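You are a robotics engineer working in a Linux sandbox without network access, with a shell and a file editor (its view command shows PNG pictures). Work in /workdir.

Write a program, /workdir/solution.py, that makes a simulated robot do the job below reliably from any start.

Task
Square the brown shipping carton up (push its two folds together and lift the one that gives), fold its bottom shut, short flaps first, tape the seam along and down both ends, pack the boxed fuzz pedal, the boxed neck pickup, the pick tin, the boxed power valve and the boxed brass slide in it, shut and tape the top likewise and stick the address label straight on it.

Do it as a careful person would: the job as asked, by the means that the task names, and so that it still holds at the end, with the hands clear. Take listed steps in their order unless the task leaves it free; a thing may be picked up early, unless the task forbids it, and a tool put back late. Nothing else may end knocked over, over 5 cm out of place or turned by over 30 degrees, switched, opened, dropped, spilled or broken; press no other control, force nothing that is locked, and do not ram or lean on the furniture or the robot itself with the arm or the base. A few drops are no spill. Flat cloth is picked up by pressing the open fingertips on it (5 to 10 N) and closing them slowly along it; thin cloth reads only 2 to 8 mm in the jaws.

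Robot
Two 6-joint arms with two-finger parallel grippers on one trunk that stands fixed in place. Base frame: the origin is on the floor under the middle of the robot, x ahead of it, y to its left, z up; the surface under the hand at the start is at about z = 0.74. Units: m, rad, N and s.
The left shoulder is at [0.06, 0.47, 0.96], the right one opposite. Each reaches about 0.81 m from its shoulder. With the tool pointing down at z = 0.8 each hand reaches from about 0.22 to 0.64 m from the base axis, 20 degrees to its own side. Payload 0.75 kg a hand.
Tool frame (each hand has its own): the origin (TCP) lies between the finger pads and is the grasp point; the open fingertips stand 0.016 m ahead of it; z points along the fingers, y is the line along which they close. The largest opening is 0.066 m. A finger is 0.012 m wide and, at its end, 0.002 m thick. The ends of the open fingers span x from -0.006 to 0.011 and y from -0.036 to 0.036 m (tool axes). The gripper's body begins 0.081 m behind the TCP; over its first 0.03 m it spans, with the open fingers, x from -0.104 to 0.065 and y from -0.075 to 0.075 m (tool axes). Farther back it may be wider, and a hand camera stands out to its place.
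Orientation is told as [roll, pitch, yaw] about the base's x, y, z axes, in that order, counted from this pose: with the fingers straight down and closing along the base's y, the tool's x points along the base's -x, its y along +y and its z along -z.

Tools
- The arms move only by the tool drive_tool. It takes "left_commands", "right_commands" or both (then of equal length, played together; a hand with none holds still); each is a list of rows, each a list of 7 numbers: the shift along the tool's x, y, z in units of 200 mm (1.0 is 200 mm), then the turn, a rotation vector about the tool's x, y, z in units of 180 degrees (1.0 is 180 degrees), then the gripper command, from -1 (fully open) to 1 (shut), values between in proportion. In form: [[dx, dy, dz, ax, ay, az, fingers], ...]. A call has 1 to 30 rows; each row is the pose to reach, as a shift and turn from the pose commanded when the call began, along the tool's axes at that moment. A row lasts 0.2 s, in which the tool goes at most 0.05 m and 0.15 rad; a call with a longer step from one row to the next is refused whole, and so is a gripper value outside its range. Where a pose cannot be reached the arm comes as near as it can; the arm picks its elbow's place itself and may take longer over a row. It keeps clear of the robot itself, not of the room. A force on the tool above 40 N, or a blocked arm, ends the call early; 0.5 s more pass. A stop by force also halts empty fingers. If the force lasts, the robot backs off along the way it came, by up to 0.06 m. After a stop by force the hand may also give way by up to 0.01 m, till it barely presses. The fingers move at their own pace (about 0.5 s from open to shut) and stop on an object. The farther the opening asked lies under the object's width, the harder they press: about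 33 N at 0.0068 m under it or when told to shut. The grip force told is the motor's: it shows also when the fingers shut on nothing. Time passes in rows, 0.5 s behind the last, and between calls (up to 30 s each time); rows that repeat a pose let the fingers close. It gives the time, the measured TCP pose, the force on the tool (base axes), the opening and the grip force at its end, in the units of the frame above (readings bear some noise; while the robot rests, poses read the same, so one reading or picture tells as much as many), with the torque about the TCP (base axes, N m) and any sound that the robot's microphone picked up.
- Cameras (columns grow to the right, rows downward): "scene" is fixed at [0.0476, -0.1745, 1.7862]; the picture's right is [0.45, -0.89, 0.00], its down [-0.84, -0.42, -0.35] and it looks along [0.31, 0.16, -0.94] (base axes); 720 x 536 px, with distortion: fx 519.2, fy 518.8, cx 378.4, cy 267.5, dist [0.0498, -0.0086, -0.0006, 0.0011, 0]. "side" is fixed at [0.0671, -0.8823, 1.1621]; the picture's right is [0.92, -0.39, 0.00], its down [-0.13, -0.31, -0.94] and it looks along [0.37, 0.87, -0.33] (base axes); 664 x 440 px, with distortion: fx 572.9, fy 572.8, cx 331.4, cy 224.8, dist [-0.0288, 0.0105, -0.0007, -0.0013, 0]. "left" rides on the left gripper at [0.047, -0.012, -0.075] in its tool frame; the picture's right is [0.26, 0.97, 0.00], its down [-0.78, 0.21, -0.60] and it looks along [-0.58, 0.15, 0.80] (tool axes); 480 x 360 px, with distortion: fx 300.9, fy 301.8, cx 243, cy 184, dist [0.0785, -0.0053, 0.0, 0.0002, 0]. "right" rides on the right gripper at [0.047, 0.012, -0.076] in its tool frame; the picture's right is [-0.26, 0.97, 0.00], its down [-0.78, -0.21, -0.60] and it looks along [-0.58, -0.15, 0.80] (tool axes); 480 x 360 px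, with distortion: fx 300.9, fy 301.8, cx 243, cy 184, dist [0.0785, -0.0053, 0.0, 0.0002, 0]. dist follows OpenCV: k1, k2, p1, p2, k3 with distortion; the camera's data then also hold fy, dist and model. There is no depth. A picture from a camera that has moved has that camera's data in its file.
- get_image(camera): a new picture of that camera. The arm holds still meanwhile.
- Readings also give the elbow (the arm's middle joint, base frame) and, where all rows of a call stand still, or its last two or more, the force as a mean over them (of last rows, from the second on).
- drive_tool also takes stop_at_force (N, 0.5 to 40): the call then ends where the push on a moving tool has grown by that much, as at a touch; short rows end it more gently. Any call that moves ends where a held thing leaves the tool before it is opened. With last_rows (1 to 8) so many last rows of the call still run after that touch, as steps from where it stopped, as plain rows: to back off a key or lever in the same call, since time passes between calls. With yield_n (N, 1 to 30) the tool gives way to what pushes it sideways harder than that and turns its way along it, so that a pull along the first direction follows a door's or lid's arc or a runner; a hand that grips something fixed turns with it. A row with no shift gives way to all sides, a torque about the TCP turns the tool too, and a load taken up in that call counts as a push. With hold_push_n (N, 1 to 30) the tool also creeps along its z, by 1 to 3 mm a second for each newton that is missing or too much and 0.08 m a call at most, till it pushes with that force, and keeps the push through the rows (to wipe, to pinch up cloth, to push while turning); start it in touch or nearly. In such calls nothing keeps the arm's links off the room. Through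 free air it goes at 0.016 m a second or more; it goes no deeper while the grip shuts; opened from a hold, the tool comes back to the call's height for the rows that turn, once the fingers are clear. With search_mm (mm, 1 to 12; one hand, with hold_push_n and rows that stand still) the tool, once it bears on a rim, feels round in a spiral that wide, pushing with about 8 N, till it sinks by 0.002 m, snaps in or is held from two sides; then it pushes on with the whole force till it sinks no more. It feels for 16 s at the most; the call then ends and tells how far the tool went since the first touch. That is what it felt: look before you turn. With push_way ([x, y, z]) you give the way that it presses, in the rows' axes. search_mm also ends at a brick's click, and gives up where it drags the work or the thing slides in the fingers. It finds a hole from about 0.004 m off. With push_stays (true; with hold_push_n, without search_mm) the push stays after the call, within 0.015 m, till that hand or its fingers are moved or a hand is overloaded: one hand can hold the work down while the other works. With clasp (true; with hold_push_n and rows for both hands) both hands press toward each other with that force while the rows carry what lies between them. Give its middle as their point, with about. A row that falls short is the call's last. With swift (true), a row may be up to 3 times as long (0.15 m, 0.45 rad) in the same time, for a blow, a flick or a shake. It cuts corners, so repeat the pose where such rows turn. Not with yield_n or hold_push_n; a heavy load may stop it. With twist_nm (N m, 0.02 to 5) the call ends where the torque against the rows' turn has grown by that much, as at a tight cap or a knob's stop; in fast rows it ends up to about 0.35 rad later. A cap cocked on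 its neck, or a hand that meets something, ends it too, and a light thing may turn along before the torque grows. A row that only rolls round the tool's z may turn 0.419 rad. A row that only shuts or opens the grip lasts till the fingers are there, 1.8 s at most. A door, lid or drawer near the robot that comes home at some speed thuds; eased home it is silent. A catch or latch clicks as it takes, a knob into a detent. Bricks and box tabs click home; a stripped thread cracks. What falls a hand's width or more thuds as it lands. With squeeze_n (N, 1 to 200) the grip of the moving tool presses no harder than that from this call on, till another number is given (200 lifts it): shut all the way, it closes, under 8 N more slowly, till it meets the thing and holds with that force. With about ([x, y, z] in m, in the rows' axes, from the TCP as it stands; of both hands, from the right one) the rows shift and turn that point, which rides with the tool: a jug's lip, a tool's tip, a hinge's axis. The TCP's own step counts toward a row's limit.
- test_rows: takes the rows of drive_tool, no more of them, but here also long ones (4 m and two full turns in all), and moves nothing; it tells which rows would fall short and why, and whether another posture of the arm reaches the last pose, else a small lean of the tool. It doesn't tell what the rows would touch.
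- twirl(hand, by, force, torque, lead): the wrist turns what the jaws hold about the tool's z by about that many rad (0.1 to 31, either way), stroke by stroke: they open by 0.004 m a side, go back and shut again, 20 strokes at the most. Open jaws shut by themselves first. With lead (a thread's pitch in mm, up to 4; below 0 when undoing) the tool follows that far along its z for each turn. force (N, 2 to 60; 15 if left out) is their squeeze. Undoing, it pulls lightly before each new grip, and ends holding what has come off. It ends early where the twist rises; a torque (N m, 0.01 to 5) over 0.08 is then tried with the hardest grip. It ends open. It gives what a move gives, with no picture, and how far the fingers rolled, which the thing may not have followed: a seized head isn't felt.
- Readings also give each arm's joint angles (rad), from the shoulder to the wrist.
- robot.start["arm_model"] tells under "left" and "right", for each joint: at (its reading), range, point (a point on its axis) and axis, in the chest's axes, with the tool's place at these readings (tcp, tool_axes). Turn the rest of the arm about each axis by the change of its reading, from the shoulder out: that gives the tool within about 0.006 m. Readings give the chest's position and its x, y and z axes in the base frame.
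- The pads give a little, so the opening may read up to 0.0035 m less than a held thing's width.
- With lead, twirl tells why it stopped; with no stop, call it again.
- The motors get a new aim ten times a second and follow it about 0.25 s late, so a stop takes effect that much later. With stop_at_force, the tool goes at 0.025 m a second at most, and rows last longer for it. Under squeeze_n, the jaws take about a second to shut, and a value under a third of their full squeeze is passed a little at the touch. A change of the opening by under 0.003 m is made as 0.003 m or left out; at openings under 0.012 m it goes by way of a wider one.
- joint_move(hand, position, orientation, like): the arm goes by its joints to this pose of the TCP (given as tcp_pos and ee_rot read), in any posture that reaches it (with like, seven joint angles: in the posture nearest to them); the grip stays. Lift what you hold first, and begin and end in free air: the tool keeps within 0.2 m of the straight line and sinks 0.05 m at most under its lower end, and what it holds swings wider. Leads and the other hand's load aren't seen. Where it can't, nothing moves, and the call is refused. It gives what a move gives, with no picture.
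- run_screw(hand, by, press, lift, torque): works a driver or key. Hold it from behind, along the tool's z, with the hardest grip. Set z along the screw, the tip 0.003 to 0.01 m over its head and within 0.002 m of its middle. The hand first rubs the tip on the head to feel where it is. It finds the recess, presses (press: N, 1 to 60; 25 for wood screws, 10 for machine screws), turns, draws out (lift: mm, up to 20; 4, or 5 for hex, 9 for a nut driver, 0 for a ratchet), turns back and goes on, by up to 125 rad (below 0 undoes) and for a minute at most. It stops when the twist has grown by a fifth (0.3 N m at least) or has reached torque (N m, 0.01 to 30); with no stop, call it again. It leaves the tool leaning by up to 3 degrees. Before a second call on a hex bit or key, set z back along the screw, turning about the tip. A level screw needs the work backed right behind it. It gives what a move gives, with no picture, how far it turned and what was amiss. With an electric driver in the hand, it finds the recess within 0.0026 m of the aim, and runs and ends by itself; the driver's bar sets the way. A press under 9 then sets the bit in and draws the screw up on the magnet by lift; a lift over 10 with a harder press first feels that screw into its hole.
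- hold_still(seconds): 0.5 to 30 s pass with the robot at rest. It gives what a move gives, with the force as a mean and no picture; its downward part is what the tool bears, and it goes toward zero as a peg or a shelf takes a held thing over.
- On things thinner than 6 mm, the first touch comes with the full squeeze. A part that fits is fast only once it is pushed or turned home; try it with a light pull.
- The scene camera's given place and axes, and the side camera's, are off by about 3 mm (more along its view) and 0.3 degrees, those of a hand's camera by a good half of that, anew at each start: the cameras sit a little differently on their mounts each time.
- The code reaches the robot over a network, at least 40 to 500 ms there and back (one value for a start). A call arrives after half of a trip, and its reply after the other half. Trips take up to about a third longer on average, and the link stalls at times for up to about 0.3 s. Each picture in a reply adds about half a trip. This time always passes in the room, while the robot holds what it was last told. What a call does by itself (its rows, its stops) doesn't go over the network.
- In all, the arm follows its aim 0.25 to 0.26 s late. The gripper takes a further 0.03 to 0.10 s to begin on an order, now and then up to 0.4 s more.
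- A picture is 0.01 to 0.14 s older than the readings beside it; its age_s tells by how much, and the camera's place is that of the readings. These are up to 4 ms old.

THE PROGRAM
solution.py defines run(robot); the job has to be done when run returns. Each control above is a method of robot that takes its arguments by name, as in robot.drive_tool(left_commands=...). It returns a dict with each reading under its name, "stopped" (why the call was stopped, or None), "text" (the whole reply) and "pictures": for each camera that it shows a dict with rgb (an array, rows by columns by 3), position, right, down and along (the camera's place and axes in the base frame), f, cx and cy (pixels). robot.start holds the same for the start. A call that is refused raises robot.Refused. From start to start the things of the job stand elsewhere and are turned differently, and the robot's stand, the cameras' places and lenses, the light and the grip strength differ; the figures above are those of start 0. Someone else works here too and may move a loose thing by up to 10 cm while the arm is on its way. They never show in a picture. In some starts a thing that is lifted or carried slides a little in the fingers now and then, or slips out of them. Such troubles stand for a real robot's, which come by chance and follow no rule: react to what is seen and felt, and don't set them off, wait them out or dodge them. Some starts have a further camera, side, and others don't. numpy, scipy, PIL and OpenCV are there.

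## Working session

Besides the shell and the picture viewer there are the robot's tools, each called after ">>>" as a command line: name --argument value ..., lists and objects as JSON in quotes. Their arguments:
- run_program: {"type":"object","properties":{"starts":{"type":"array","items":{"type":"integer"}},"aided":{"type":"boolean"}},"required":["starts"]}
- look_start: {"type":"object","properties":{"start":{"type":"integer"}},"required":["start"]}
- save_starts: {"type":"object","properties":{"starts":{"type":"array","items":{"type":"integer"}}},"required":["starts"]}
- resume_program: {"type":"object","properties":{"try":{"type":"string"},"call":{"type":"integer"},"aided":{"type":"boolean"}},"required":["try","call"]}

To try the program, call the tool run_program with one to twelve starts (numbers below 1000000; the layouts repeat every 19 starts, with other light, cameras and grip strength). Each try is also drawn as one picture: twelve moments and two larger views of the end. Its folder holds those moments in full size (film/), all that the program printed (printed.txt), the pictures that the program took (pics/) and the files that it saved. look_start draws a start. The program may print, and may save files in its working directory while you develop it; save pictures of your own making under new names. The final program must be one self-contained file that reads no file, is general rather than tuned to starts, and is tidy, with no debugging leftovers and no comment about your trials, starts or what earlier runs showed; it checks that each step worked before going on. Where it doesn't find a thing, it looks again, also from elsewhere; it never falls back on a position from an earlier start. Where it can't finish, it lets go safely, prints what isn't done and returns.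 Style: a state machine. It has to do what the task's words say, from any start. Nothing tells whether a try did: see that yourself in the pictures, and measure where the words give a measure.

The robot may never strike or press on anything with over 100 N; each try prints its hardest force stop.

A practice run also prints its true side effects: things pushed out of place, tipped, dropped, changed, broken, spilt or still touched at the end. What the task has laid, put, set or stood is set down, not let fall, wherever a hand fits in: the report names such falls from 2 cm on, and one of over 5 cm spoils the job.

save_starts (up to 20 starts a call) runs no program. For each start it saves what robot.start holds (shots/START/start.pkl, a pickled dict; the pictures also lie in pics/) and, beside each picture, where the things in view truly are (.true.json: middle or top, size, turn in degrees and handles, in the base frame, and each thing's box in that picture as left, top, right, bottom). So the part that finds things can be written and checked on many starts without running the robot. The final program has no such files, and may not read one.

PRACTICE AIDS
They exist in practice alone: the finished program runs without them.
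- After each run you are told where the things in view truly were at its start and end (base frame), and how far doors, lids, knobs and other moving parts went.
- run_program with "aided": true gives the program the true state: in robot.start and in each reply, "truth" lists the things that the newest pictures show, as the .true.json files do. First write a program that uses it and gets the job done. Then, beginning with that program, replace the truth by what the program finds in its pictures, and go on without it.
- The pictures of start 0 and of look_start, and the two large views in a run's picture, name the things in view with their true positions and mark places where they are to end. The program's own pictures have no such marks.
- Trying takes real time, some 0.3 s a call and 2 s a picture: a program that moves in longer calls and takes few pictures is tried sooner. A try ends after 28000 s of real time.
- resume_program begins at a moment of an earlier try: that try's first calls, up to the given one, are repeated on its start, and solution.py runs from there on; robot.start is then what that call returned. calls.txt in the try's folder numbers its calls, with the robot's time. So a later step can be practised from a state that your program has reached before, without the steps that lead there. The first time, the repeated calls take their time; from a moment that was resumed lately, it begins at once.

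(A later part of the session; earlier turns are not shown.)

```bash
cd /workdir; sed -n 520,700p src/h_job.py; cat src/i_run.py; cat src/g_poses.py
```

```text
        body.line(left=[shifted(beside, Z * 0.04), shifted(beside, Z * 0.12 + stand[:3, 0] * 0.18)], free=True)
        roll((0.15, 0.1 + LEVELS["bottom"] - stand[2, 3], 55), speed=0.1)
        return self.return_gun

    # ------------------------------------------------------------ packing

    def spread(self):
        """Bends the long flaps outward, so that a hand fits in between them."""
        body, (stance, stand, _, (near, far, short)) = self.body, self.carton

        def flaps(angle, lift=0.0, inward=0.0):
            return [stand @ inside_long_flap(sign, angle + inward * max(0, now), lift) for sign, now in ((1, far), (-1, near))]

        body.swing(*(shifted(hand, Z * 0.06) for hand in flaps(0, 0.02, 1)), openings=dict(left=0, right=0))
        self.sight.check_unmoved(self.carton)
        body.both(flaps(0, 0.02, 1), free=True)
        body.settle()
        body.both(*(flaps(-angle) for angle in np.linspace(0, 80, 7)), speed=0.08, pushes=down(left=3, right=3))
        body.both(flaps(-55), flaps(-30, 0.005), [shifted(hand, Z * 0.08) for hand in flaps(-20, 0.01)], speed=0.1,
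                  free=True)
        return self.expect(stance, stand, flaps=(-35, -35, short))

    def look_for_good(self, aside):
        middle = self.tray[:3, 3] + aside
        self.body.swing(left=self.left.peering(leaning(Y, 30, X), middle, 0.36))
        return self.sight.good(self.to_pack[0], middle)

    def grip_on(self, good):
        """The handier of the two ways to grip one of the goods, in its frame."""
        arm, choices = self.left, []
        for yaw in (90, -90):
            hand = good.pose @ flat_frame(0, 0, 0, yaw * DEG) @ on_good(self.to_pack[0])
            if hand[0, 3] < 0.28 and abs(hand[0, 1]) > 0.7:
                hand = turned(hand, Y * 8 * DEG, apply(hand, Z * TIP))
            with contextlib.suppress(OutOfReach):
                q = arm.posture(hand)
                choices.append((min(arm.slack(q), 0.3) - 0.05 * abs(q[5]), inv(good.pose) @ hand))
        if not choices:
            raise OutOfReach(f"the {self.to_pack[0]} is out of reach")
        return max(choices, key=lambda choice: choice[0])[1]

    def take_good(self):
        """Picks up the next of the goods, unless it has slipped into the carton already."""
        body, arm, name = self.body, self.left, self.to_pack[0]
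        try:
            good = seek(self.look_for_good, ROUND_TRAY)
        except Unseen:
            body.swing(left=arm.peering(leaning(Y, 40, X), self.carton.pose[:3, 3], 0.26))
            if not self.sight.good_inside(name, self.carton.pose):
                raise
            self.to_pack.pop(0)
            return self.inspect
        grip = self.grip_on(good)
        body.swing(left=arm.peering(good.pose @ grip, good.pose[:3, 3], 0.19))
        good = self.sight.good_close_by(name, good)
        hand = good.pose @ grip
        body.line(left=shifted(hand, Z * 0.03), openings=dict(left=min(OPENING, good.size[1] + 0.018)), free=True)
        body.settle(sides=["left"])
        if body.lower(arm, hand) > 0.007:
            raise Trouble(f"the fingers do not get round the {name}")
        body.fingers(arm, 0, rows=6, squeeze_n=12)
        width, self.heights[name] = sorted(GOODS[name][1:], key=lambda side: abs(side - 0.001 - arm.opening))
        if not -0.007 < arm.opening - width < 0.004:
            raise Trouble(f"the {name} is not in the grip")
        self.load["left"], self.taken_from = self.return_good, hand
        body.line(left=shifted(hand, Z * 0.08), holding=True)
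        return self.stow_good

    def stow_good(self):
        """Sets what the left hand holds down at its place in the carton."""
        body, arm, name = self.body, self.left, self.to_pack[0]
        (x, y, under), width, grip = PACKING[name], arm.opening, on_good(name)
        floor = TABLE + 0.006 + self.heights[under]
        place = self.carton.pose @ frame((x, y, floor + self.heights[name] - LEVELS["top"]))
        tilt = np.sign(x) * (0 if under else 9) * DEG
        hand = shifted(place @ frame(axes=rot(-Y * tilt)) @ grip, Z * (0.002 + abs(tilt) * width / 2))
        above = place @ shifted(turned(grip, -X * 8 * DEG, Z * 0), (-x / 2, 0, LEVELS["top"] + FLAP + 0.015 - floor))
        body.swing(left=[shifted(above, Y * 0.2), above], holding=True)
        self.sight.check_unmoved(self.carton)
        body.line(left=shifted(hand, Z * 0.065), holding=True, free=True)
        body.settle(0.002, sides=["left"])
        short = body.lower(arm, hand, holding=True)
        if arm.opening < 0.015:
            raise Trouble(f"the {name} has slipped out")
        if place[2, 3] + short > LEVELS["top"] - 0.008:
            raise Trouble(f"the {name} finds no room in the carton")
        del self.load["left"]
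        self.to_pack.pop(0)
        arm.aim_q = arm.q + arm.offset
        body.fingers(arm, min(OPENING, width + 0.01), rows=4)
        body.line(left=[shifted(hand, Z * 0.065), above], speed=0.1)
        return self.inspect

    def return_good(self):
        body, arm, hand = self.body, self.left, self.taken_from
        if arm.opening > 0.015:
            body.swing(left=[shifted(hand, Z * 0.2), shifted(hand, Z * 0.06)])
            body.lower(arm, hand)
        del self.load["left"]
        body.fingers(arm, arm.opening + 0.012, rows=4)
        body.line(left=shifted(arm.aim, Z * 0.05), speed=0.1)
        return self.inspect

    # ------------------------------------------------------------ labelling

    def look_for_label(self, aside):
        guess = frame((*(self.tray[:2, 3] + aside[:2] - (0.068, 0.722)), FEEDER_TOP))
        self.body.swing(right=self.right.peering(leaning(-Y, 30, -X), guess[:3, 3], 0.28))
        return self.sight.label(guess, 0.09)

    def take_label(self):
        """Gets a finger under the label's free corner, tips it up, and pinches it off the feeder."""
        body, label = self.body, seek(self.look_for_label)
        beside = shifted(under_label(0, 0.036), -Y * 0.022)
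        body.swing(right=[label @ shifted(beside, Z * 0.13), label @ shifted(beside, Z * 0.05 - Y * 0.04)])
        label = self.sight.label(label, 0.025)
        body.line(right=[label @ shifted(beside, Z * 0.03), label @ beside], speed=0.06, free=True,
                  openings=dict(right=0.036))
        body.settle(sides=["right"])
        body.line(right=label @ under_label(0, 0.036), speed=0.03)
        body.line(right=[label @ under_label(8, 0.028), label @ under_label(15, 0.02)], speed=0.03, rows=4,
                  openings=dict(right=[0.028, 0.02]))
        body.line(right=label @ under_label(20, 0), rows=5, openings=dict(right=[0]), squeeze_n=200)
        self.load["right"] = self.inspect
        body.line(right=[label @ under_label(42, 0), shifted(label @ under_label(42, 0), Z * 0.1)], speed=0.06)
        return self.inspect

    def stick_label(self):
        """Sees how the label hangs in the right hand, lays it in its place, and holds it there with the left."""
        body, arm, place = self.body, self.right, self.carton.pose @ LABEL_PLACE

        def look(aside):
            body.swing(left=self.watching(aside)[0])
            return self.sight.held_label(place @ frame(Z * 0.037, rot(-X * 14 * DEG)))

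        body.swing(right=[arm.posture(place @ at_label(-0.014, z, 10), -1) for z in (0.16, 0.043)])
        body.settle(sides=["right"])
        self.sight.check_unmoved(self.carton)
        try:
            seen = seek(look)
        except Unseen:
            del self.load["right"]
            raise
        hand = place @ inv(flat_frame(*seen[:2, 3], place[2, 3] + 0.04, yaw_of(seen))) @ arm.aim
        body.swing(left=shifted(place @ on_label(0.015, 0.12), Y * 0.08), openings=dict(left=0.04))
        body.line(right=shifted(hand, Z * 0.02), speed=0.05, free=True)
        body.settle(sides=["right"])
        body.line(right=hand, speed=0.03)
        body.line(left=place @ on_label(0.015, 0.025), free=True)
        body.settle(sides=["left"])
        body.line(left=place @ on_label(0.015), speed=0.04, pushes=down(left=7))
        del self.load["right"]
        self.label = "laid"
        body.line(right=shifted(hand, Z * 0.007), rows=4, openings=dict(right=[0.016]))
        body.line(right=shifted(arm.aim, -place[:3, 1] * 0.035), speed=0.03)
        body.line(right=shifted(arm.aim, Z * 0.12 - place[:3, 1] * 0.05), free=True)
        return self.press_label

    def press_label(self):
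        body, arm, place = self.body, self.left, self.carton.pose @ LABEL_PLACE
        for along in (-0.005, -0.025, -0.042, 0.028, 0.042):
            body.line(left=[shifted(arm.aim, Z * 0.015), place @ on_label(along, 0.015)], speed=0.08,
                      openings=dict(left=0.04))
            body.line(left=place @ on_label(along), speed=0.05, rows=3, pushes=down(left=7))
        self.label = "pressed"
        body.line(left=[shifted(arm.aim, Z * 0.03), shifted(arm.aim, Z * 0.1 + Y * 0.08)], speed=0.08)
        return self.inspect


MOST_VISITS = {"inspect": 70, "recover": 14, "take_good": 12, "stow_good": 10}     # for each other state 7


def run(robot):
    job, visits = Job(robot), collections.Counter()
    state = job.survey
    while state:
        name = state.__name__
        visits[name] += 1
        if visits[name] > MOST_VISITS.get(name, 7):
            state = job.give_up
        try:
            state = state()
        except Trouble as trouble:
            print(f"{name}: {trouble}")
            state = job.recover


# ---------------------------------------------------------------- hand poses, in the frames of the things

def leaning(toward, lean, closing, point=(0, 0, 0)):
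    """A hand with its fingertips at a point and its wrist leaning by some degrees toward a side."""
    return tool(np.array(point, float), -Z * np.cos(lean * DEG) - toward * np.sin(lean * DEG), closing, TIP)


def touching(hand, normal):
    """Moves a hand off a face so far that the rim of its fingertips just touches."""
    return shifted(hand, normal * (np.abs(normal @ hand[:3, :3]) @ (0.006, 0.002, 0)))


def flap_point(hinge, outward, angle, radius, lift=0.0):
    """A point on the outer face of a flap that is folded in by some degrees, and the normal there."""
    cos, sin = np.cos(angle * DEG), np.sin(angle * DEG)
    normal = outward * cos + Z * sin
    return hinge + radius * (Z * cos - outward * sin) + normal * (BOARD + lift), normal


def at_fold(y, z, lean, opening=0.0):
    """A hand whose right fingertip is at a fold of the flat carton."""
    hand = leaning(Y, lean, Y, (0, y, z))
    return shifted(hand, hand[:3, 1] * opening / 2)


def on_short_flap(sign, angle, lift=0.0):
    """The left (1) or right (-1) hand on its short flap, with the flat of a fingertip."""
    point, normal = flap_point(vec(0.008, sign * LONG, -0.004), sign * Y, angle, 0.055 - angle / 8000, lift)
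    return touching(leaning(sign * Y, np.interp(angle, (50, 100), (30, 38)), Y, point), normal)


def spanning(angle, lift=0.0):
    """The open left hand with one finger on the left short flap; once that is flat, the other meets the right one."""
    point, _ = flap_point(vec(-0.02, LONG, -0.004), Y, angle, np.interp(angle, (60, 98), (0.058, 0.068)), lift)
    toward = vec(-15, np.interp(angle, (0, 90), (22, 2)), 0)
    hand = leaning(unit(toward), norm(toward), Y, point + Z * 0.001)
    return shifted(hand, -hand[:3, 1] * OPENING / 2)


def on_long_flap(sign, angle, lift=0.0):
    """The right hand on the far (1) or near (-1) long flap."""
    taper = max(0, 0.012 * np.sin((18 - angle) * DEG))
    point, normal = flap_point(vec(sign * WIDE, -0.04, 0), sign * X, angle, 0.058 - max(0, angle) / 15000, lift + taper)
    return touching(leaning(-Y, 38, X, point), normal)


def inside_long_flap(sign, angle, lift=0.0):
    """The left (1) or right (-1) hand on the inner face of the far or near long flap."""
    point, normal = flap_point(sign * WIDE * X, sign * X, angle, 0.058, -2 * BOARD - lift)
    return touching(leaning(sign * Y, 33, -sign * X, point), -normal)


def at_corners(carton, diagonal, wide=0.0, back=0.0):
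    """Both hands, 0.04 m open, round two opposite upright edges of a standing carton."""
    hands = []
    for sign in (1, -1):
        out = sign * unit(diagonal * carton[:3, 0] + carton[:3, 1])
        corner = apply(carton, (sign * diagonal * (WIDE + BOARD), sign * (LONG + BOARD), -0.022))
        hand = leaning(unit(out / 2 + sign * Y), 25, diagonal * sign * np.cross(Z, out), corner + out * (wide - 0.015))
        hands.append(hand @ frame((0, 0, -back)))
    return hands


def prongs(point, roll, tilt, out):
    """Both hands with their open fingertips on the carton's ends."""
    hands = []
    for sign in (1, -1):
        hand = touching(leaning(sign * Y, 90 - tilt, sign * X, point + sign * Y * (LONG + BOARD + out)), sign * Y)
        hands.append(turned(hand, Y * roll * DEG, point))
    return hands


GUN_GRIP = leaning(X, 4, -Y, (-0.047, -0.018, -0.023))


def gun_on_nose(share):
    """The tape gun on its way from lying flat (0) to standing on its roller (1), so that it cannot droop."""
    axes = rot(-Z * 18 * DEG * share ** 2) @ rot(Y * 45 * DEG * share ** 0.8) @ rot(X * 74 * DEG * share ** 1.2)
    rim = ROLLER - Z * GUN_HEIGHT
    return frame(rim - axes @ rim + Z * (ROLLER_RADIUS - 0.003) * norm(axes[2, :2]), axes)


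def taping(roller, y, z, pitch, cant=0.0):
    """The right hand with the gun's roller in the plane of the seam and its nose pitched down."""
    nose = -Z * np.sin(pitch * DEG) - Y * np.cos(pitch * DEG)
    axes = rot(Y * cant * DEG) @ np.column_stack([nose, np.cross(-X, nose), -X])
    return frame(vec(0, y, z) - axes @ roller, axes) @ GUN_GRIP


def on_good(name):
    """The left hand round one of the goods; near the carton's ends it leans toward the middle."""
    along = PACKING[name][1]
    return leaning(-np.sign(along) * Y, (abs(along) - 0.025) / 0.11 / DEG, np.sign(along) * X, (0, 0, -0.015))


def at_label(y, z, pitch, opening=0.0):
    """The right hand from the side at the label's free end, its lower fingertip at y and z."""
    hand = tool(vec(-0.034, y, z), vec(-0.05, np.cos(pitch * DEG), -np.sin(pitch * DEG)), Z, TIP)
    return shifted(hand, hand[:3, 1] * opening / 2)


def on_label(along, lift=0.0):
    """The left hand's fingertips on the label."""
    toward = vec(-0.6, 0.8, 0)
    return touching(leaning(toward, 30, np.cross(toward, Z), (along, 0, lift)), Z)


def under_label(angle, opening):
    """The right hand with the label's edge on its lower finger, the label tipped about its other edge."""
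    edge = vec(1 - 2 * np.cos(angle * DEG), 2 * np.sin(angle * DEG)) * LABEL[1] / 2
    return at_label(*(edge + 0.016 * vec(np.cos(42 * DEG), -np.sin(42 * DEG))), 42, opening)
```

```bash
cd /workdir; cat src/a_geom.py src/b_arm.py
```

```text
import collections
import contextlib
import itertools
import re

import cv2
import numpy as np
from scipy.ndimage import maximum_filter
from scipy.optimize import least_squares
from scipy.spatial.transform import Rotation

TABLE = 0.74
X, Y, Z = np.eye(3)
DEG = np.pi / 180
SIDES = ("left", "right")


class Trouble(Exception):
    """A step did not work out."""


class OutOfReach(Trouble):
    """An arm cannot get to a pose."""


class Unseen(Trouble):
    """A thing was not found in the pictures."""


# ---------------------------------------------------------------- geometry

def vec(*values):
    return np.array(values, float)


def unit(v):
    return np.asarray(v, float) / np.linalg.norm(v, axis=-1, keepdims=True)


def norm(v):
    return float(np.linalg.norm(v))


def wrap(angle, period=2 * np.pi):
    return (angle + period / 2) % period - period / 2


def rot(v):
    angle = norm(v)
    if angle < 1e-12:
        return np.eye(3)
    x, y, z = np.asarray(v) / angle
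    k = np.array([[0, -z, y], [z, 0, -x], [-y, x, 0]])
    return np.eye(3) + np.sin(angle) * k + (1 - np.cos(angle)) * k @ k


def rotvec(matrix):
    return Rotation.from_matrix(matrix).as_rotvec()


def frame(origin=(0, 0, 0), axes=np.eye(3)):
    pose = np.eye(4)
    pose[:3, :3], pose[:3, 3] = axes, origin
    return pose


def flat_frame(x, y, z, yaw):
    return frame((x, y, z), rot(Z * yaw))


def yaw_of(pose):
    return np.arctan2(pose[1, 0], pose[0, 0])


def inv(pose):
    return frame(-pose[:3, :3].T @ pose[:3, 3], pose[:3, :3].T)


def apply(pose, points):
    return np.asarray(points, float) @ pose[:3, :3].T + pose[:3, 3]


def shifted(pose, by):
    return frame(by) @ pose


def turned(pose, by, about):
    return frame(about - rot(by) @ about, rot(by)) @ pose


def blend(a, b, t):
    turn = rotvec(b[:3, :3] @ a[:3, :3].T)
    return frame(a[:3, 3] + t * (b[:3, 3] - a[:3, 3]), rot(turn * t) @ a[:3, :3])


def gap(a, b):
    """Distance and angle between two poses."""
    return norm(a[:3, 3] - b[:3, 3]), norm(rotvec(a[:3, :3].T @ b[:3, :3]))


def tool(point, along, closing, ahead=0.0):
    """The tool pose that has the place `ahead` of the TCP at `point`."""
    z = unit(along)
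    y = unit(closing - z * np.dot(closing, z))
    return frame(point - z * ahead, np.column_stack([np.cross(y, z), y, z]))


# ---------------------------------------------------------------- arms

JOINTS = [0, 1, 3, 4, 5, 6]
TOOL_DOWN = np.diag([-1.0, 1, -1])
TIP = 0.016
OPENING = 0.066
REACH = 0.578
STIFFNESS = vec(80, 215, 215, 62, 250, 14)


def camera_pose(picture):
    axes = np.column_stack([picture["right"], picture["down"], picture["along"]])
    return frame(picture["position"], Rotation.from_matrix(axes).as_matrix())


class Arm:
    """Kinematics of one arm, with the correction from its readings to its true pose."""

    def __init__(self, start, side):
        model = start["arm_model"][side]
        chest = np.array(start["chest position"])
        self.side = side
        self.sign = 1 if side == "left" else -1
        self.home = np.array(model["at"])[JOINTS]
        self.limits = np.array(model["range"])[JOINTS]
        self.points = np.array(model["point"])[JOINTS] + chest
        self.axes = unit(np.array(model["axis"])[JOINTS])
        axes = Rotation.from_matrix(np.array(model["tool_axes"]).T).as_matrix()
        self.tcp = frame(np.array(model["tcp"]) + chest, axes)
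        self.offset = np.zeros(6)
        self.mount = np.eye(4)
        self.grip = -1.0
        self.carry()
        self.read(start)
        self.resync()
        self.camera = inv(self.reading) @ camera_pose(start["pictures"][side])

    def read(self, reply):
        turn = Rotation.from_euler("xyz", reply[self.side + "_ee_rot"]).as_matrix()
        self.reading = frame(reply[self.side + "_tcp_pos"], turn @ TOOL_DOWN)
        self.q = self.solve(self.reading, np.array(reply[self.side + "_joint angles"])[JOINTS])[0]
        self.force = np.array(reply[self.side + "_ft_force"])
        self.opening = reply[self.side + "_finger_gap"]

    def carry(self, weight=0.0, middle=Z * 0, point=Z * TIP):
        """Tells what the hand bears, and with which point it pushes (both in the tool's frame)."""
        self.weight, self.middle, self.point = weight, middle, point

    def resync(self):
        self.command, self.aim_q = self.reading.copy(), self.q + self.offset
        self.rubbing, self.push = np.zeros(6), np.zeros(3)

    def ordered(self, q, rubbing, push):
        """The pose to order so that the soft, rubbing joints come to q with the fingertips pushing."""
        now, places, axes = self.chain(q - self.offset)
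        radius = norm(((now[:3, 3] + places[4]) / 2 - self.points[1])[:2])
        trail = rubbing * vec(0.0045, 0.024 * radius, 0.007, 0.003, 0.003, 0.006)
        torque = (np.cross(axes, apply(now, self.point) - places) @ push
                  + np.cross(axes, apply(now, self.middle) - places) @ Z * self.weight)
        return self.forward(q - self.offset + trail + torque / STIFFNESS)

    def learn(self, share):
        """In free air, what is left between aim and pose is an error in the tracked command."""
        miss = self.reading @ inv(self.forward(self.aim_q - self.offset))
        self.command = blend(self.command, miss @ self.command, share)

    def chain(self, q):
        """Tool pose, joint places and joint axes at the angles q."""
        turn, shift, places, axes = np.eye(3), np.zeros(3), [], []
        for point, axis, angle in zip(self.points, self.axes, q - self.home):
            places.append(turn @ point + shift)
            axes.append(turn @ axis)
            step = rot(axes[-1] * angle)
            turn, shift = step @ turn, step @ (shift - places[-1]) + places[-1]
        return frame(shift, turn) @ self.tcp, np.array(places), np.array(axes)

    def forward(self, q):
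        return self.chain(q)[0]

    def solve(self, pose, q):
        """The joint angles near q for a tool pose, and the error that is left."""
        for _ in range(40):
            now, places, axes = self.chain(q)
            error = np.r_[pose[:3, 3] - now[:3, 3], 0.2 * rotvec(pose[:3, :3] @ now[:3, :3].T)]
            if norm(error) < 2e-5:
                break
            jac = np.vstack([np.cross(axes, now[:3, 3] - places).T, 0.2 * axes.T])
            step = np.linalg.solve(jac.T @ jac + 1e-5 * np.eye(6), jac.T @ error)
            q = q + step * min(1, 0.4 / np.abs(step).max())
        return q, norm(error)

    def slack(self, q):
        """How far (rad) a posture is from the joints' ends and from a stretched elbow."""
        q = q - self.offset
        stretch = 6 * (REACH - norm(self.chain(q)[1][4] - self.points[1]))
        return min((q - self.limits[:, 0]).min() - 0.04, (self.limits[:, 1] - q).min() - 0.04, stretch)

    def posture(self, pose, wrist_bend=1):
        """The elbow-up posture for a tool pose, with the wrist bent down (1) or up (-1)."""
        pose = self.eased(pose)
        wrist = apply(pose, (0, 0, -0.2)) - self.points[1]
        heading = np.arctan2(wrist[1], wrist[0]) * self.axes[0, 2]
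        distance = min(norm(wrist), 0.6)
        half = np.arccos(distance / 0.606)
        rise = np.arctan2(wrist[2], norm(wrist[:2]))
        q = vec(heading, 1.374 - rise - half, 2 * half + 0.197, 0, 0, 0)
        now, _, axes = self.chain(q)
        forearm = now[:3, 2]
        bend = wrist_bend * np.cross(forearm, pose[:3, 2])
        q[4] = wrist_bend * np.arctan2(norm(bend), forearm @ pose[:3, 2])
        q[3] = np.arctan2(axes[3] @ np.cross(axes[4], bend), axes[4] @ bend)
        now, _, axes = self.chain(q)
        q[5] = np.arctan2(axes[5] @ np.cross(now[:3, 1], pose[:3, 1]), now[:3, 1] @ pose[:3, 1])
        q, error = self.solve(pose, q)
        if error > 1e-3 or self.slack(q) < -0.035:
            raise OutOfReach(f"the {self.side} hand cannot reach its goal")
        return q

    def eased(self, pose):
        """Leans a hand that is just out of reach toward the shoulder, about the point that it works with."""
        point, shoulder = apply(pose, self.point), self.points[1]
        for _ in range(30):
            wrist = apply(pose, (0, 0, -0.2))
            if norm(wrist - shoulder) < REACH:
                break
            pose = turned(pose, unit(np.cross(wrist - point, shoulder - point)) * DEG / 2, point)
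        return pose

    def peering(self, hand, target, distance):
        """Shifts a hand so that its camera sees a target above the fingers, from a distance."""
        camera = hand @ self.camera
        return shifted(hand, target - apply(camera, unit((-0.03, -0.22, 1)) * distance))

    @property
    def pose(self):
        return self.forward(self.q + self.offset)

    @property
    def aim(self):
        return self.forward(self.aim_q)

    @property
    def miss(self):
        """How far the point that the hand works with is off its aim."""
        return apply(self.pose, self.point) - apply(self.aim, self.point)

    @property
    def tip(self):
        return apply(self.pose, Z * TIP)


def grip_for(opening):
    return float(np.clip(1 - 2 * opening / OPENING, -1, 1))


class Body:
    """Moves both arms along paths given in true poses, and takes pictures."""

    def __init__(self, robot):
        self.robot = robot
        self.left, self.right = (Arm(robot.start, side) for side in SIDES)
        self.arms = {"left": self.left, "right": self.right}
        self.scene_fix = np.eye(4)
        self.sounds = []

    def call(self, control, **arguments):
        try:
            return getattr(self.robot, control)(**arguments)
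        except self.robot.Refused as refusal:
            raise Trouble(str(refusal)) from refusal

    def take(self, reply):
        self.sounds += re.findall(r"[a-z]+", str(reply.get("heard", "")))
        for arm in self.arms.values():
            arm.read(reply)
        return reply

    def play(self, tracks, free=False, pushes=None, holding=False, **options):
        """Runs one list of (joint angles, grip) per arm."""
        count = max(len(track) for track in tracks.values())
        plans = {}
        for side, track in tracks.items():
            arm = self.arms[side]
            q, rubbing, plans[side] = arm.aim_q, arm.rubbing, []
            ramp = np.zeros((count, 3))
            if pushes and side in pushes:
                ramp = np.linspace(arm.push, pushes[side], count + 1)[1:]
            for (goal, grip), push in zip(track + track[-1:] * count, ramp):
                q, rubbing = goal, np.clip(rubbing + (goal - q) / 0.001, -1, 1)
                plans[side].append((arm.ordered(q, rubbing, push), grip, q, rubbing, push))
        k = 0
        while k < len(plans[side]):
            before = {s: plan[k - 1][0] if k else self.arms[s].command for s, plan in plans.items()}
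            if any(d > 0.049 or a > 0.147 for d, a in (gap(before[s], plans[s][k][0]) for s in plans)):
                for side, plan in plans.items():
                    plan.insert(k, (blend(before[side], plan[k][0], 0.5), *plan[k][1:]))
            else:
                k += 1
        first = 0
        while first < k:
            rows = {}
            for side, plan in plans.items():
                arm, part = self.arms[side], plan[first:first + 30]
                steps = [(inv(arm.command) @ pose, grip) for pose, grip, *_ in part]
                rows[side + "_commands"] = [
                    [float(v) for v in (*(step[:3, 3] / 0.2), *(rotvec(step[:3, :3]) / np.pi), grip)]
                    for step, grip in steps]
                arm.command, arm.grip, arm.aim_q, arm.rubbing, arm.push = part[-1]
            reply = self.take(self.call("drive_tool", **rows, **options))
            short = [key for key in reply if "out of reach" in key or "short" in key]
            for side in plans:
                if reply["stopped"] or any(side in key for key in short):
                    self.arms[side].resync()
            let_go = re.search(r"row (\d+).*held thing left", reply["stopped"] or "")
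            if let_go and not holding:
                first += int(let_go[1]) - 1
                rest = {side: [(q, grip) for _, grip, q, *_ in plan[first:]] for side, plan in plans.items()}
                return self.play(rest, free, pushes, **options)
            if reply["stopped"]:
                raise Trouble(reply["stopped"])
            if short:
                raise OutOfReach(short[0])
            first += 30
        if free:
            for side in plans:
                self.arms[side].learn(0.6)

    def settle(self, within=0.001, tries=3, sides=SIDES):
        """Brings hands in free air closer to their aims."""
        for _ in range(tries):
            tracks = {}
            for side in sides:
                arm = self.arms[side]
                if norm(arm.force) > 22 and norm(arm.miss) > within:
                    raise Trouble(f"the {side} hand is blocked")
                if norm(arm.miss) > within:
                    tracks[side] = [(arm.aim_q, arm.grip)]
                    arm.aim_q = arm.q + arm.offset
            if tracks:
                self.play(tracks, free=True)

    def lower(self, arm, pose, **options):
        """Goes down to a pose in short steps till something holds the hand up, and tells how far above it that is."""
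        start = arm.aim
        for share in np.linspace(0, 1, int(gap(start, pose)[0] / 0.014) + 2)[1:]:
            self.line(**{arm.side: blend(start, pose, share)}, speed=0.07, **options)
            if arm.miss[2] > 0.006:
                break
        return arm.tip[2] - apply(pose, Z * TIP)[2]

    def line(self, left=None, right=None, speed=0.15, openings=None, rows=1, **options):
        """Takes the hands in step through poses, on straight lines."""
        paths = {side: [self.arms[side].aim] + (path if isinstance(path, list) else [path])
                 for side, path in zip(SIDES, (left, right)) if path is not None}
        legs = max(len(path) for path in paths.values()) - 1
        paths = {s: p + p[-1:] * (legs + 1 - len(p)) for s, p in paths.items()}
        lengths = [max(max(d / (0.2 * speed), a / min(0.13, speed), 1e-6)
                       for d, a in (gap(p[k], p[k + 1]) for p in paths.values())) for k in range(legs)]
        marks = np.r_[0, np.cumsum(lengths)]
        times = np.interp(np.linspace(0, marks[-1], max(rows, int(marks[-1]) + 1) + 1)[1:], marks, np.arange(legs + 1))
        tracks = {}
        for side, path in paths.items():
            arm = self.arms[side]
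            q, tracks[side] = arm.aim_q, []
            grip = [arm.grip]
            if openings and side in openings:
                wanted = openings[side]
                grip = grip + list(map(grip_for, wanted)) if isinstance(wanted, list) else [grip_for(wanted)]
            for t in times:
                k = min(int(t), legs - 1)
                q, error = arm.solve(arm.eased(blend(path[k], path[k + 1], t - k)), q)
                if error > 1e-3 or arm.slack(q) < -0.035:
                    raise OutOfReach(f"the {side} hand cannot reach along its way")
                tracks[side].append((q, float(np.interp(t, np.arange(len(grip)), grip))))
        self.play(tracks, **options)

    def swing(self, left=None, right=None, openings=None, **options):
        """Takes the hands through poses in free air, by their joints."""
        tracks = {}
        for side, path in zip(SIDES, (left, right)):
            if path is None:
                continue
            arm = self.arms[side]
            q, tracks[side] = arm.aim_q, []
            grip = grip_for(openings[side]) if openings and side in openings else arm.grip
            for pose in path if isinstance(path, list) else [path]:
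                goal = pose if pose.ndim == 1 else arm.posture(pose)
                fine = [arm.forward(q + (goal - q) * t) for t in np.linspace(0, 1, 21)]
                size = np.array([gap(a, b) for a, b in zip(fine, fine[1:])]) / (0.046, 0.138)
                count = int(max(20 * size.max(), np.abs(goal - q).max() / 0.2)) + 1
                tracks[side] += [(q + (goal - q) * (k + 1) / count, grip) for k in range(count)]
                q = goal
        with contextlib.suppress(OutOfReach):
            self.play(tracks, free=True, **options)
        for side, track in tracks.items():
            arm, (goal, grip) = self.arms[side], track[-1]
            if np.abs(arm.q + arm.offset - goal).max() > 0.6 or np.any(arm.aim_q != goal):
                self.change_posture(arm, goal - arm.offset)
                self.play({side: [(goal, grip)] * 2}, free=True, **options)

    def change_posture(self, arm, q):
        """Takes an arm to a posture that it did not find by itself along the rows."""
        pose = arm.forward(q)
        angles = Rotation.from_matrix(pose[:3, :3] @ TOOL_DOWN).as_euler("xyz")
        self.take(self.call("joint_move", hand=arm.side, position=pose[:3, 3].tolist(), orientation=angles.tolist(),
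                            like=np.insert(q, 2, 0).tolist()))
        arm.resync()

    def both(self, *pairs, **options):
        """Takes the hands through pairs of poses."""
        self.line(*map(list, zip(*pairs)), **options)

    def fingers(self, arm, opening, rows=3, **options):
        """Sets the opening of a hand where it stands."""
        self.play({arm.side: [(arm.aim_q, grip_for(opening))] * rows}, **options)

    def look(self, camera):
        return View(self.call("get_image", camera=camera)["pictures"][camera], camera, self)
```

```bash
cd /workdir; cat src/e_things.py src/f2_sight.py; cat build.py
```

```text
# ---------------------------------------------------------------- the things of the job
# A carton's frame has x across it (away from the robot), y along its seam (to the left) and z up.
# It lies on the bench under the middle of a lying carton, and at the rim of a standing one.
# Stances: lying as an open "tube" (flat at rack 0), "bottom" up, on its "side" with the bottom shut, "top" up.
# Rack is the angle between the walls; flaps tells how far the near, the far and the short ones are folded in (degrees).

UPRIGHT, CREASED, SHUT = (0, 0, 0), (46, 48, 88), (90, 90, 90)
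Carton = collections.namedtuple("Carton", "stance pose rack flaps", defaults=(90, UPRIGHT))
Good = collections.namedtuple("Good", "pose size")

LONG, WIDE, DEEP = 0.102, 0.072, 0.051      # half sizes, to the middle of the board
FLAP, BOARD = 0.07, 0.002
LEVELS = {"tube": TABLE, "bottom": TABLE + 2 * DEEP + FLAP, "side": TABLE, "top": TABLE + BOARD + 2 * DEEP}
GOODS = {"pickup": (0.092, 0.044, 0.030), "slide": (0.070, 0.030, 0.030), "pedal": (0.105, 0.054, 0.048),
         "valve": (0.088, 0.036, 0.036), "tin": (0.062, 0.046, 0.020)}
# Where each of the goods goes in the carton: across, along, and on which other one.
PACKING = {"pickup": (-0.026, 0.040, None), "slide": (-0.024, -0.050, None), "pedal": (0.031, 0.025, None),
           "valve": (-0.028, 0.040, "pickup"), "tin": (0.028, 0.025, "pedal")}
# Colours as View.tints tells them, less the bench's.
TINTS = {"pickup": (-0.26, 0.48, -0.2), "slide": (-0.01, 0.68, -0.16), "pedal": (0.55, 0.27, -0.14),
         "valve": (-0.1, -0.46, 0), "tin": (-0.52, 0.17, -0.08), "tray": (-0.18, 0.35, -0.12),
         "lead": (-0.42, 0.68, -0.1), "mat": (-0.18, 0.36, 0), "bench": (0, 0, 0)}
TRAY_FLOOR = TABLE + 0.004
LABEL, FEEDER_TOP = (0.09, 0.06), 0.815
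LABEL_PLACE = flat_frame(-0.036, 0, 0.001, -90 * DEG)       # on the near top flap, as the card at the bench shows it
GUN_HEIGHT = 0.029                                          # of the middle of the lying tape gun
HANDLE = 0.022                                              # its handle's thickness
TWIST = 11.7                                                # the roller's give for each unit that the jaws are forced open
ROLLER, ROLLER_RADIUS = vec(0.1415, -0.049, 0), 0.012       # in its frame, x to its nose


# ---------------------------------------------------------------- finding the things

def carton_shape(carton):
    """The walls and flaps of a carton."""
    stance, pose, rack, flaps = carton
    cos, sin = np.cos(rack * DEG), np.sin(rack * DEG)
    doubled = BOARD * abs(cos) ** 9
    depth = WIDE * sin + doubled
    if stance in ("tube", "side"):
        pose, flaps = pose @ frame(Z * (depth + BOARD), rot(-Y * np.pi / 2)), [90 * (stance == "side")] * 3
    else:
        pose = pose @ frame(-Z * DEEP)
    solids, slant = [], vec(sin, -cos, 0)
    walls = ((vec(-depth, WIDE * cos, 0), -X, LONG, DEEP), (vec(depth, 2 * doubled - WIDE * cos, 0), X, LONG, DEEP),
             (vec(doubled, LONG, 0), np.cross(Z, slant), WIDE, DEEP - 2 * BOARD),
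             (vec(-doubled, 2 * doubled - LONG, 0), np.cross(slant, Z), WIDE, DEEP - 2 * BOARD))
    for (middle, outward, half, high), angle in zip(walls, (*flaps, flaps[2])):
        wall = pose @ frame(middle, np.column_stack([np.cross(Z, outward), Z, outward]))
        solids.append(block(wall, (half + BOARD / 2, high, BOARD)))
        for end, fold in ((1, angle), (-1, 90 * (stance == "top"))):
            flap = wall @ frame(Y * end * high, rot(-X * end * fold * DEG)) @ frame(Y * end * FLAP / 2)
            solids.append(block(flap, (half - 0.0015, FLAP / 2 + 0.001, BOARD - 0.0004)))
    return solids


def tray_shape(pose):
    return [block(pose @ frame(Z * 0.006), (0.135, 0.11, 0.006))]


def gun_shape(pose):
    """The tape gun's reel with its hub, and its handle."""
    reel = pose @ frame((0.038, 0.011, 0))
    return [disc(reel, 0.054, 0.024), disc(reel @ frame(Z * 0.023), 0.0365, 0.002),
            disc(reel @ frame(Z * 0.025), 0.013, 0.003), block(pose @ frame((-0.088, -0.018, 0)), (0.063, 0.009, 0.011))]


def nose_shape(pose):
    """The tape on its way from the reel to the roller."""
    return [gun_shape(pose)[0], block(pose @ frame(ROLLER), (0.011, 0.011, 0.024)),
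            block(pose @ flat_frame(0.111, -0.017, 0, -61 * DEG), (0.04, 0.0003, 0.024))]


def good_shape(size):
    """A box with its two printed stripes, for a frame in the middle of its top."""
    length, width, height = size
    return lambda pose: [block(pose @ frame(-Z * height / 2), np.array(size) / 2)] + [
        block(pose @ frame((0, sign * (width / 2 - 0.0045), -0.001)), (length / 2 - 0.0025, width / 30, 0.0011))
        for sign in (1, -1)]


def label_shape(pose):
    return [block(pose @ frame(-Z * 0.0003), (LABEL[0] / 2, LABEL[1] / 2, 0.0003))]


def fit_carton(eyes, guess, flaps_too=False):
    def vary(values):
        x, y, yaw, rack, near, far = (*values, 0, 0)[:6]
        return Carton(guess.stance, guess.pose @ flat_frame(x, y, 0, yaw), max(guess.rack + rack, 2),
                      tuple(np.add(guess.flaps, (near, far, 0))))

    return fit(eyes, carton_shape, vary, (0.02, 0.02, 0.15, 10, 15, 15)[:6 if flaps_too else 4], 0.012)


def find_carton(eyes, guesses):
    """Searches round each guess, and then for the angles of the flaps."""
    seeds = [(score, guess._replace(pose=move @ guess.pose)) for guess in guesses for score, move in
             search(eyes, carton_shape(guess), 0.024, guess.pose[:3, 3], 0.12, (36 if guess.rack < 10 else 20) * DEG, 3)]
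    seeds = [seed for _, seed in sorted(seeds, key=lambda seed: -seed[0])[:4]]
    best = best_of(fit_carton(eyes, seed) for seed in seeds)
    if best.thing.stance in ("tube", "side") or best.thing.flaps == SHUT:
        return best
    for which in (0, 1, 2):
        tried = []
        for angle in (0, 50, 88) if which == 2 else range(-60, 56, 5):
            flaps = list(best.thing.flaps)
            flaps[which] = angle
            flaps[2] = 88 if max(flaps[:2]) > 36 else flaps[2]
            tried.append(match(eyes, carton_shape, best.thing._replace(flaps=tuple(flaps)), 0.012, best.shifts))
        best = best_of([best._replace(score=best.score + 12)] + tried)
    return fit_carton(eyes, best.thing, flaps_too=True)


def other_cartons(near, possible):
    """For each stance that is possible, guesses at a carton that is not as it was expected."""
    for stance, flaps in possible.items():
        racks = (2, 25, 50, 75, 100) if stance == "tube" else (70, 90, 110) if stance == "bottom" else (90,)
        yield [Carton(stance, flat_frame(*near.pose[:2, 3], LEVELS[stance], yaw * DEG), rack, flaps)
               for rack in racks for yaw in (-33, 0, 33, 66)]


def bench_tint(views):
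    """The bench's colour in a camera's pictures, which tells the cast of that camera and of the light."""
    grid = level_grid(np.arange(0.3, 0.6, 0.01), np.arange(-0.5, 0.6, 0.01), TABLE)
    light, tints = (np.vstack([view.sample(grid, image(view))[view.shows(grid)] for view in views])
                    for image in (lambda view: view.rgb, View.tints))
    return np.median(tints[light.sum(1) > np.median(light.sum(1))], axis=0)


def colours_at(view, bench, points):
    """For each point of a grid, the name of the thing whose colour it has."""
    apart = np.linalg.norm((view.sample(points, view.tints()) - bench)[..., None, :] - list(TINTS.values()), axis=-1)
    return np.where(view.shows(points) & (apart.min(-1) < 0.4), np.array(list(TINTS))[apart.argmin(-1)], "")


def find_goods(eye, bench, name, middle):
    """Places where one of the goods may lie, on either of its long faces: by its colour, and then by its edges."""
    length, width, height = GOODS[name]
    grid = level_grid(*(np.arange(-0.16, 0.16, 0.004) + at for at in middle[:2]), TRAY_FLOOR + height)
    likeness = cv2.GaussianBlur((colours_at(eye.view, bench, grid) == name).astype(float), (0, 0), width / 0.01)
    spots = [grid[spot] for spot in peaks(likeness, 9, 6) if likeness[spot] > 0.05]
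    for spot, size in itertools.product(spots, (GOODS[name], (length, height, width))):
        found = locate([eye], good_shape(size), frame((*spot[:2], TRAY_FLOOR + size[2])), 0.005, 0.045, 90,
                       (0.02, 0.02, 0.004))
        top = apply(found.thing, level_grid(*(np.linspace(-0.45, 0.45, 9) * side for side in size[:2]), 0))
        colours = colours_at(eye.view, bench, top)
        if (colours == name).mean() >= max(0.07, *((colours == other).mean() for other in GOODS)):
            quality = found.quality - 0.04 * (size != GOODS[name])
            yield Found(quality, quality, Good(found.thing, size), found.shifts)


def sure(name, least, *founds):
    """The best of some finds, if the pictures bear it out well enough."""
    if not founds or best_of(founds).quality < least:
        raise Unseen(f"the {name} is not to be seen")
    return best_of(founds).thing


class Sight:
    """Finds the things of the job in fresh pictures."""

    def __init__(self, body):
        self.body, self.bench, self.eyes = body, None, []

    def look(self, *cameras):
        self.eyes = [Eye(self.body.look(camera)) for camera in cameras]
        return self.eyes

    def station(self, views, aside):
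        """The tray on the left and the tape gun to the right of the carton, in the pictures of a look round."""
        def eyes_on(pose):
            around = apply(pose, level_grid(*[np.linspace(-0.2, 0.2, 9)] * 2, 0))
            return [Eye(view) for view in views[:1] + sorted(views[1:], key=lambda view: view.shows(around).sum())[-3:]]

        self.bench = bench_tint([view for view in views if view.camera == "left"])
        guess = frame(vec(0.41, 0.32, TABLE) + aside)
        tray = sure("tray", 0.38, locate(eyes_on(guess), tray_shape, guess, 0.012, 0.16, 8))
        guess = shifted(tray, vec(0, -0.57, GUN_HEIGHT) + aside)
        return tray, sure("tape gun", 0.33, locate(eyes_on(guess), gun_shape, guess, 0.008, 0.12, 24))

    def carton(self, expected, possible):
        founds = [find_carton(self.look("scene", *SIDES), [expected])]
        if founds[0].quality < 0.42:
            founds += [find_carton(self.eyes, guesses) for guesses in other_cartons(expected, possible)]
        return sure("carton", 0.33, *founds)

    def check_unmoved(self, carton):
        """Makes sure that the carton is still where it was seen."""
        def shape(pose):
            return carton_shape(carton._replace(pose=pose))

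        eyes = self.look("scene")
        here, best = (locate(eyes, shape, carton.pose, 0.012, *room) for room in ((0, 0), (0.12, 20)))
        distance, angle = gap(best.thing, carton.pose)
        if best.quality > max(0.28, here.quality + 0.12) or best.quality > 0.36 and (distance > 0.02 or angle > 9 * DEG):
            raise Trouble("the carton has been moved")

    def tape_on(self, carton):
        """Whether the last pictures show tape along the seam and over its left end."""
        seam = [(0, y, 0.003) for y in np.linspace(-0.09, 0.09, 10)] + [(0, LONG + 0.003, z) for z in (-0.012, -0.03)]
        points = apply(carton.pose, np.array(seam)[:, None] + np.outer((-0.055, -0.008, 0.008, 0.055), X))
        orange = np.full(len(seam), np.nan)
        for eye in self.eyes:
            seen = eye.view.shows(points).all(1) & unhidden(points[:, 1], carton_shape(carton), eye.origin)
            contrast = eye.view.sample(points, eye.view.tints()) @ (1, -1, 0) @ (-0.5, 0.5, 0.5, -0.5)
            orange[seen] = np.fmax(orange, contrast)[seen]
        return (orange < 0.12).sum() < 2

    def gun(self, guess):
        rough = sure("tape gun", 0.33, locate(self.look("scene", "right"), gun_shape, guess, 0.008, 0.12, 24))
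        return sure("tape gun", 0.38, locate(self.eyes[1:], gun_shape, rough, 0.008, 0.012, 15, (0.02, 0.02, 0.004)))

    def roller(self, stand, gun):
        """How much farther to the side of the seam the roller hangs than the gun's supposed pose tells."""
        eyes = self.look("left")
        shut = locate(eyes, lambda pose: carton_shape(Carton("top", pose, 90, SHUT)), stand, 0.006, 0.014, 0,
                      (0.008, 0.004, 0.002), (1e-4, 1e-4, 0.03))
        nose = locate(eyes, nose_shape, gun, 0.004, 0.026, 0, (0.005, 0.005, 0.012), (0.03, 0.03, 0.03))
        seam = apply(shut.thing, -Y * 0.09) - apply(stand, -Y * 0.09)
        return (apply(nose.thing, ROLLER) - apply(gun, ROLLER) - seam) @ stand[:3, 0] if nose.quality > 0.28 else 0.0

    def good(self, name, middle):
        return sure(name, 0.4, *find_goods(self.look("left")[0], self.bench, name, middle))

    def good_close_by(self, name, good):
        found = locate(self.look("left"), good_shape(good.size), good.pose, 0.005, 0.025, 12, (0.02, 0.02, 0.004))
        return good._replace(pose=sure(name, 0.38, found))

    def good_inside(self, name, stand):
        """Whether the colour of one of the goods shows in the open carton."""
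        inside = apply(stand, level_grid(np.arange(-0.06, 0.06, 0.003), np.arange(-0.09, 0.09, 0.003), -0.05))
        return (colours_at(self.body.look("left"), self.bench, inside) == name).mean() > 0.015

    def label(self, guess, reach):
        found = locate(self.look("right"), label_shape, guess, 0.004, reach, 12, (0.02, 0.02, 0.006))
        return sure("label", 0.5, found)

    def held_label(self, guess):
        found = locate(self.look("scene", "left"), label_shape, guess, 0.005, 0.03, 20, (0.01, 0.01, 0.008), [0.15] * 3)
        return sure("label", 0.42, found)

    def label_on(self, place):
        """Whether the last pictures show the label straight at its place."""
        found = locate(self.eyes, label_shape, place, 0.005, 0.03, 25)
        return found.quality > 0.42 and gap(found.thing, place)[1] < 10 * DEG
# build.py            -> final solution.py
# build.py aid [exp/x.py] [st=run/prefix] [FROM=.. UNTIL=.. TRUE=0]
import sys,glob,base64,zlib,pickle,os
s=''.join(open(f).read() for f in sorted(glob.glob('src/*.py')))
open('lib.py','w').write(s)
if len(sys.argv)>1:
    s+='\n'+open('exp/aid.py').read()
    for a in sys.argv[2:]:
        if a.startswith('st='):
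            r,n=a[3:].split('/');f=sorted(glob.glob('runs/%s/st_*%s*.pkl'%(r.replace(':','_start') if ':' in r else r+'*',n)))[0];d=pickle.load(open(f,'rb'))
            s+='\nSTATE=%r\n'%base64.b64encode(zlib.compress(open(f,'rb').read()))
            calls=[l.split() for l in open(os.path.dirname(f)+'/calls.txt')]
            print(f,'-> resume',os.path.basename(os.path.dirname(f)),'call',[c[0] for c in calls if abs(float(c[1])-d['t'])<.051 and c[3]!='get_image'])
        elif '=' in a:
            k,v=a.split('=');s+='\n%s=%r\n'%(k,int(v) if v.isdigit() else v)
        else: s+='\n'+open(a).read()
open('solution.py','w').write(s)
```

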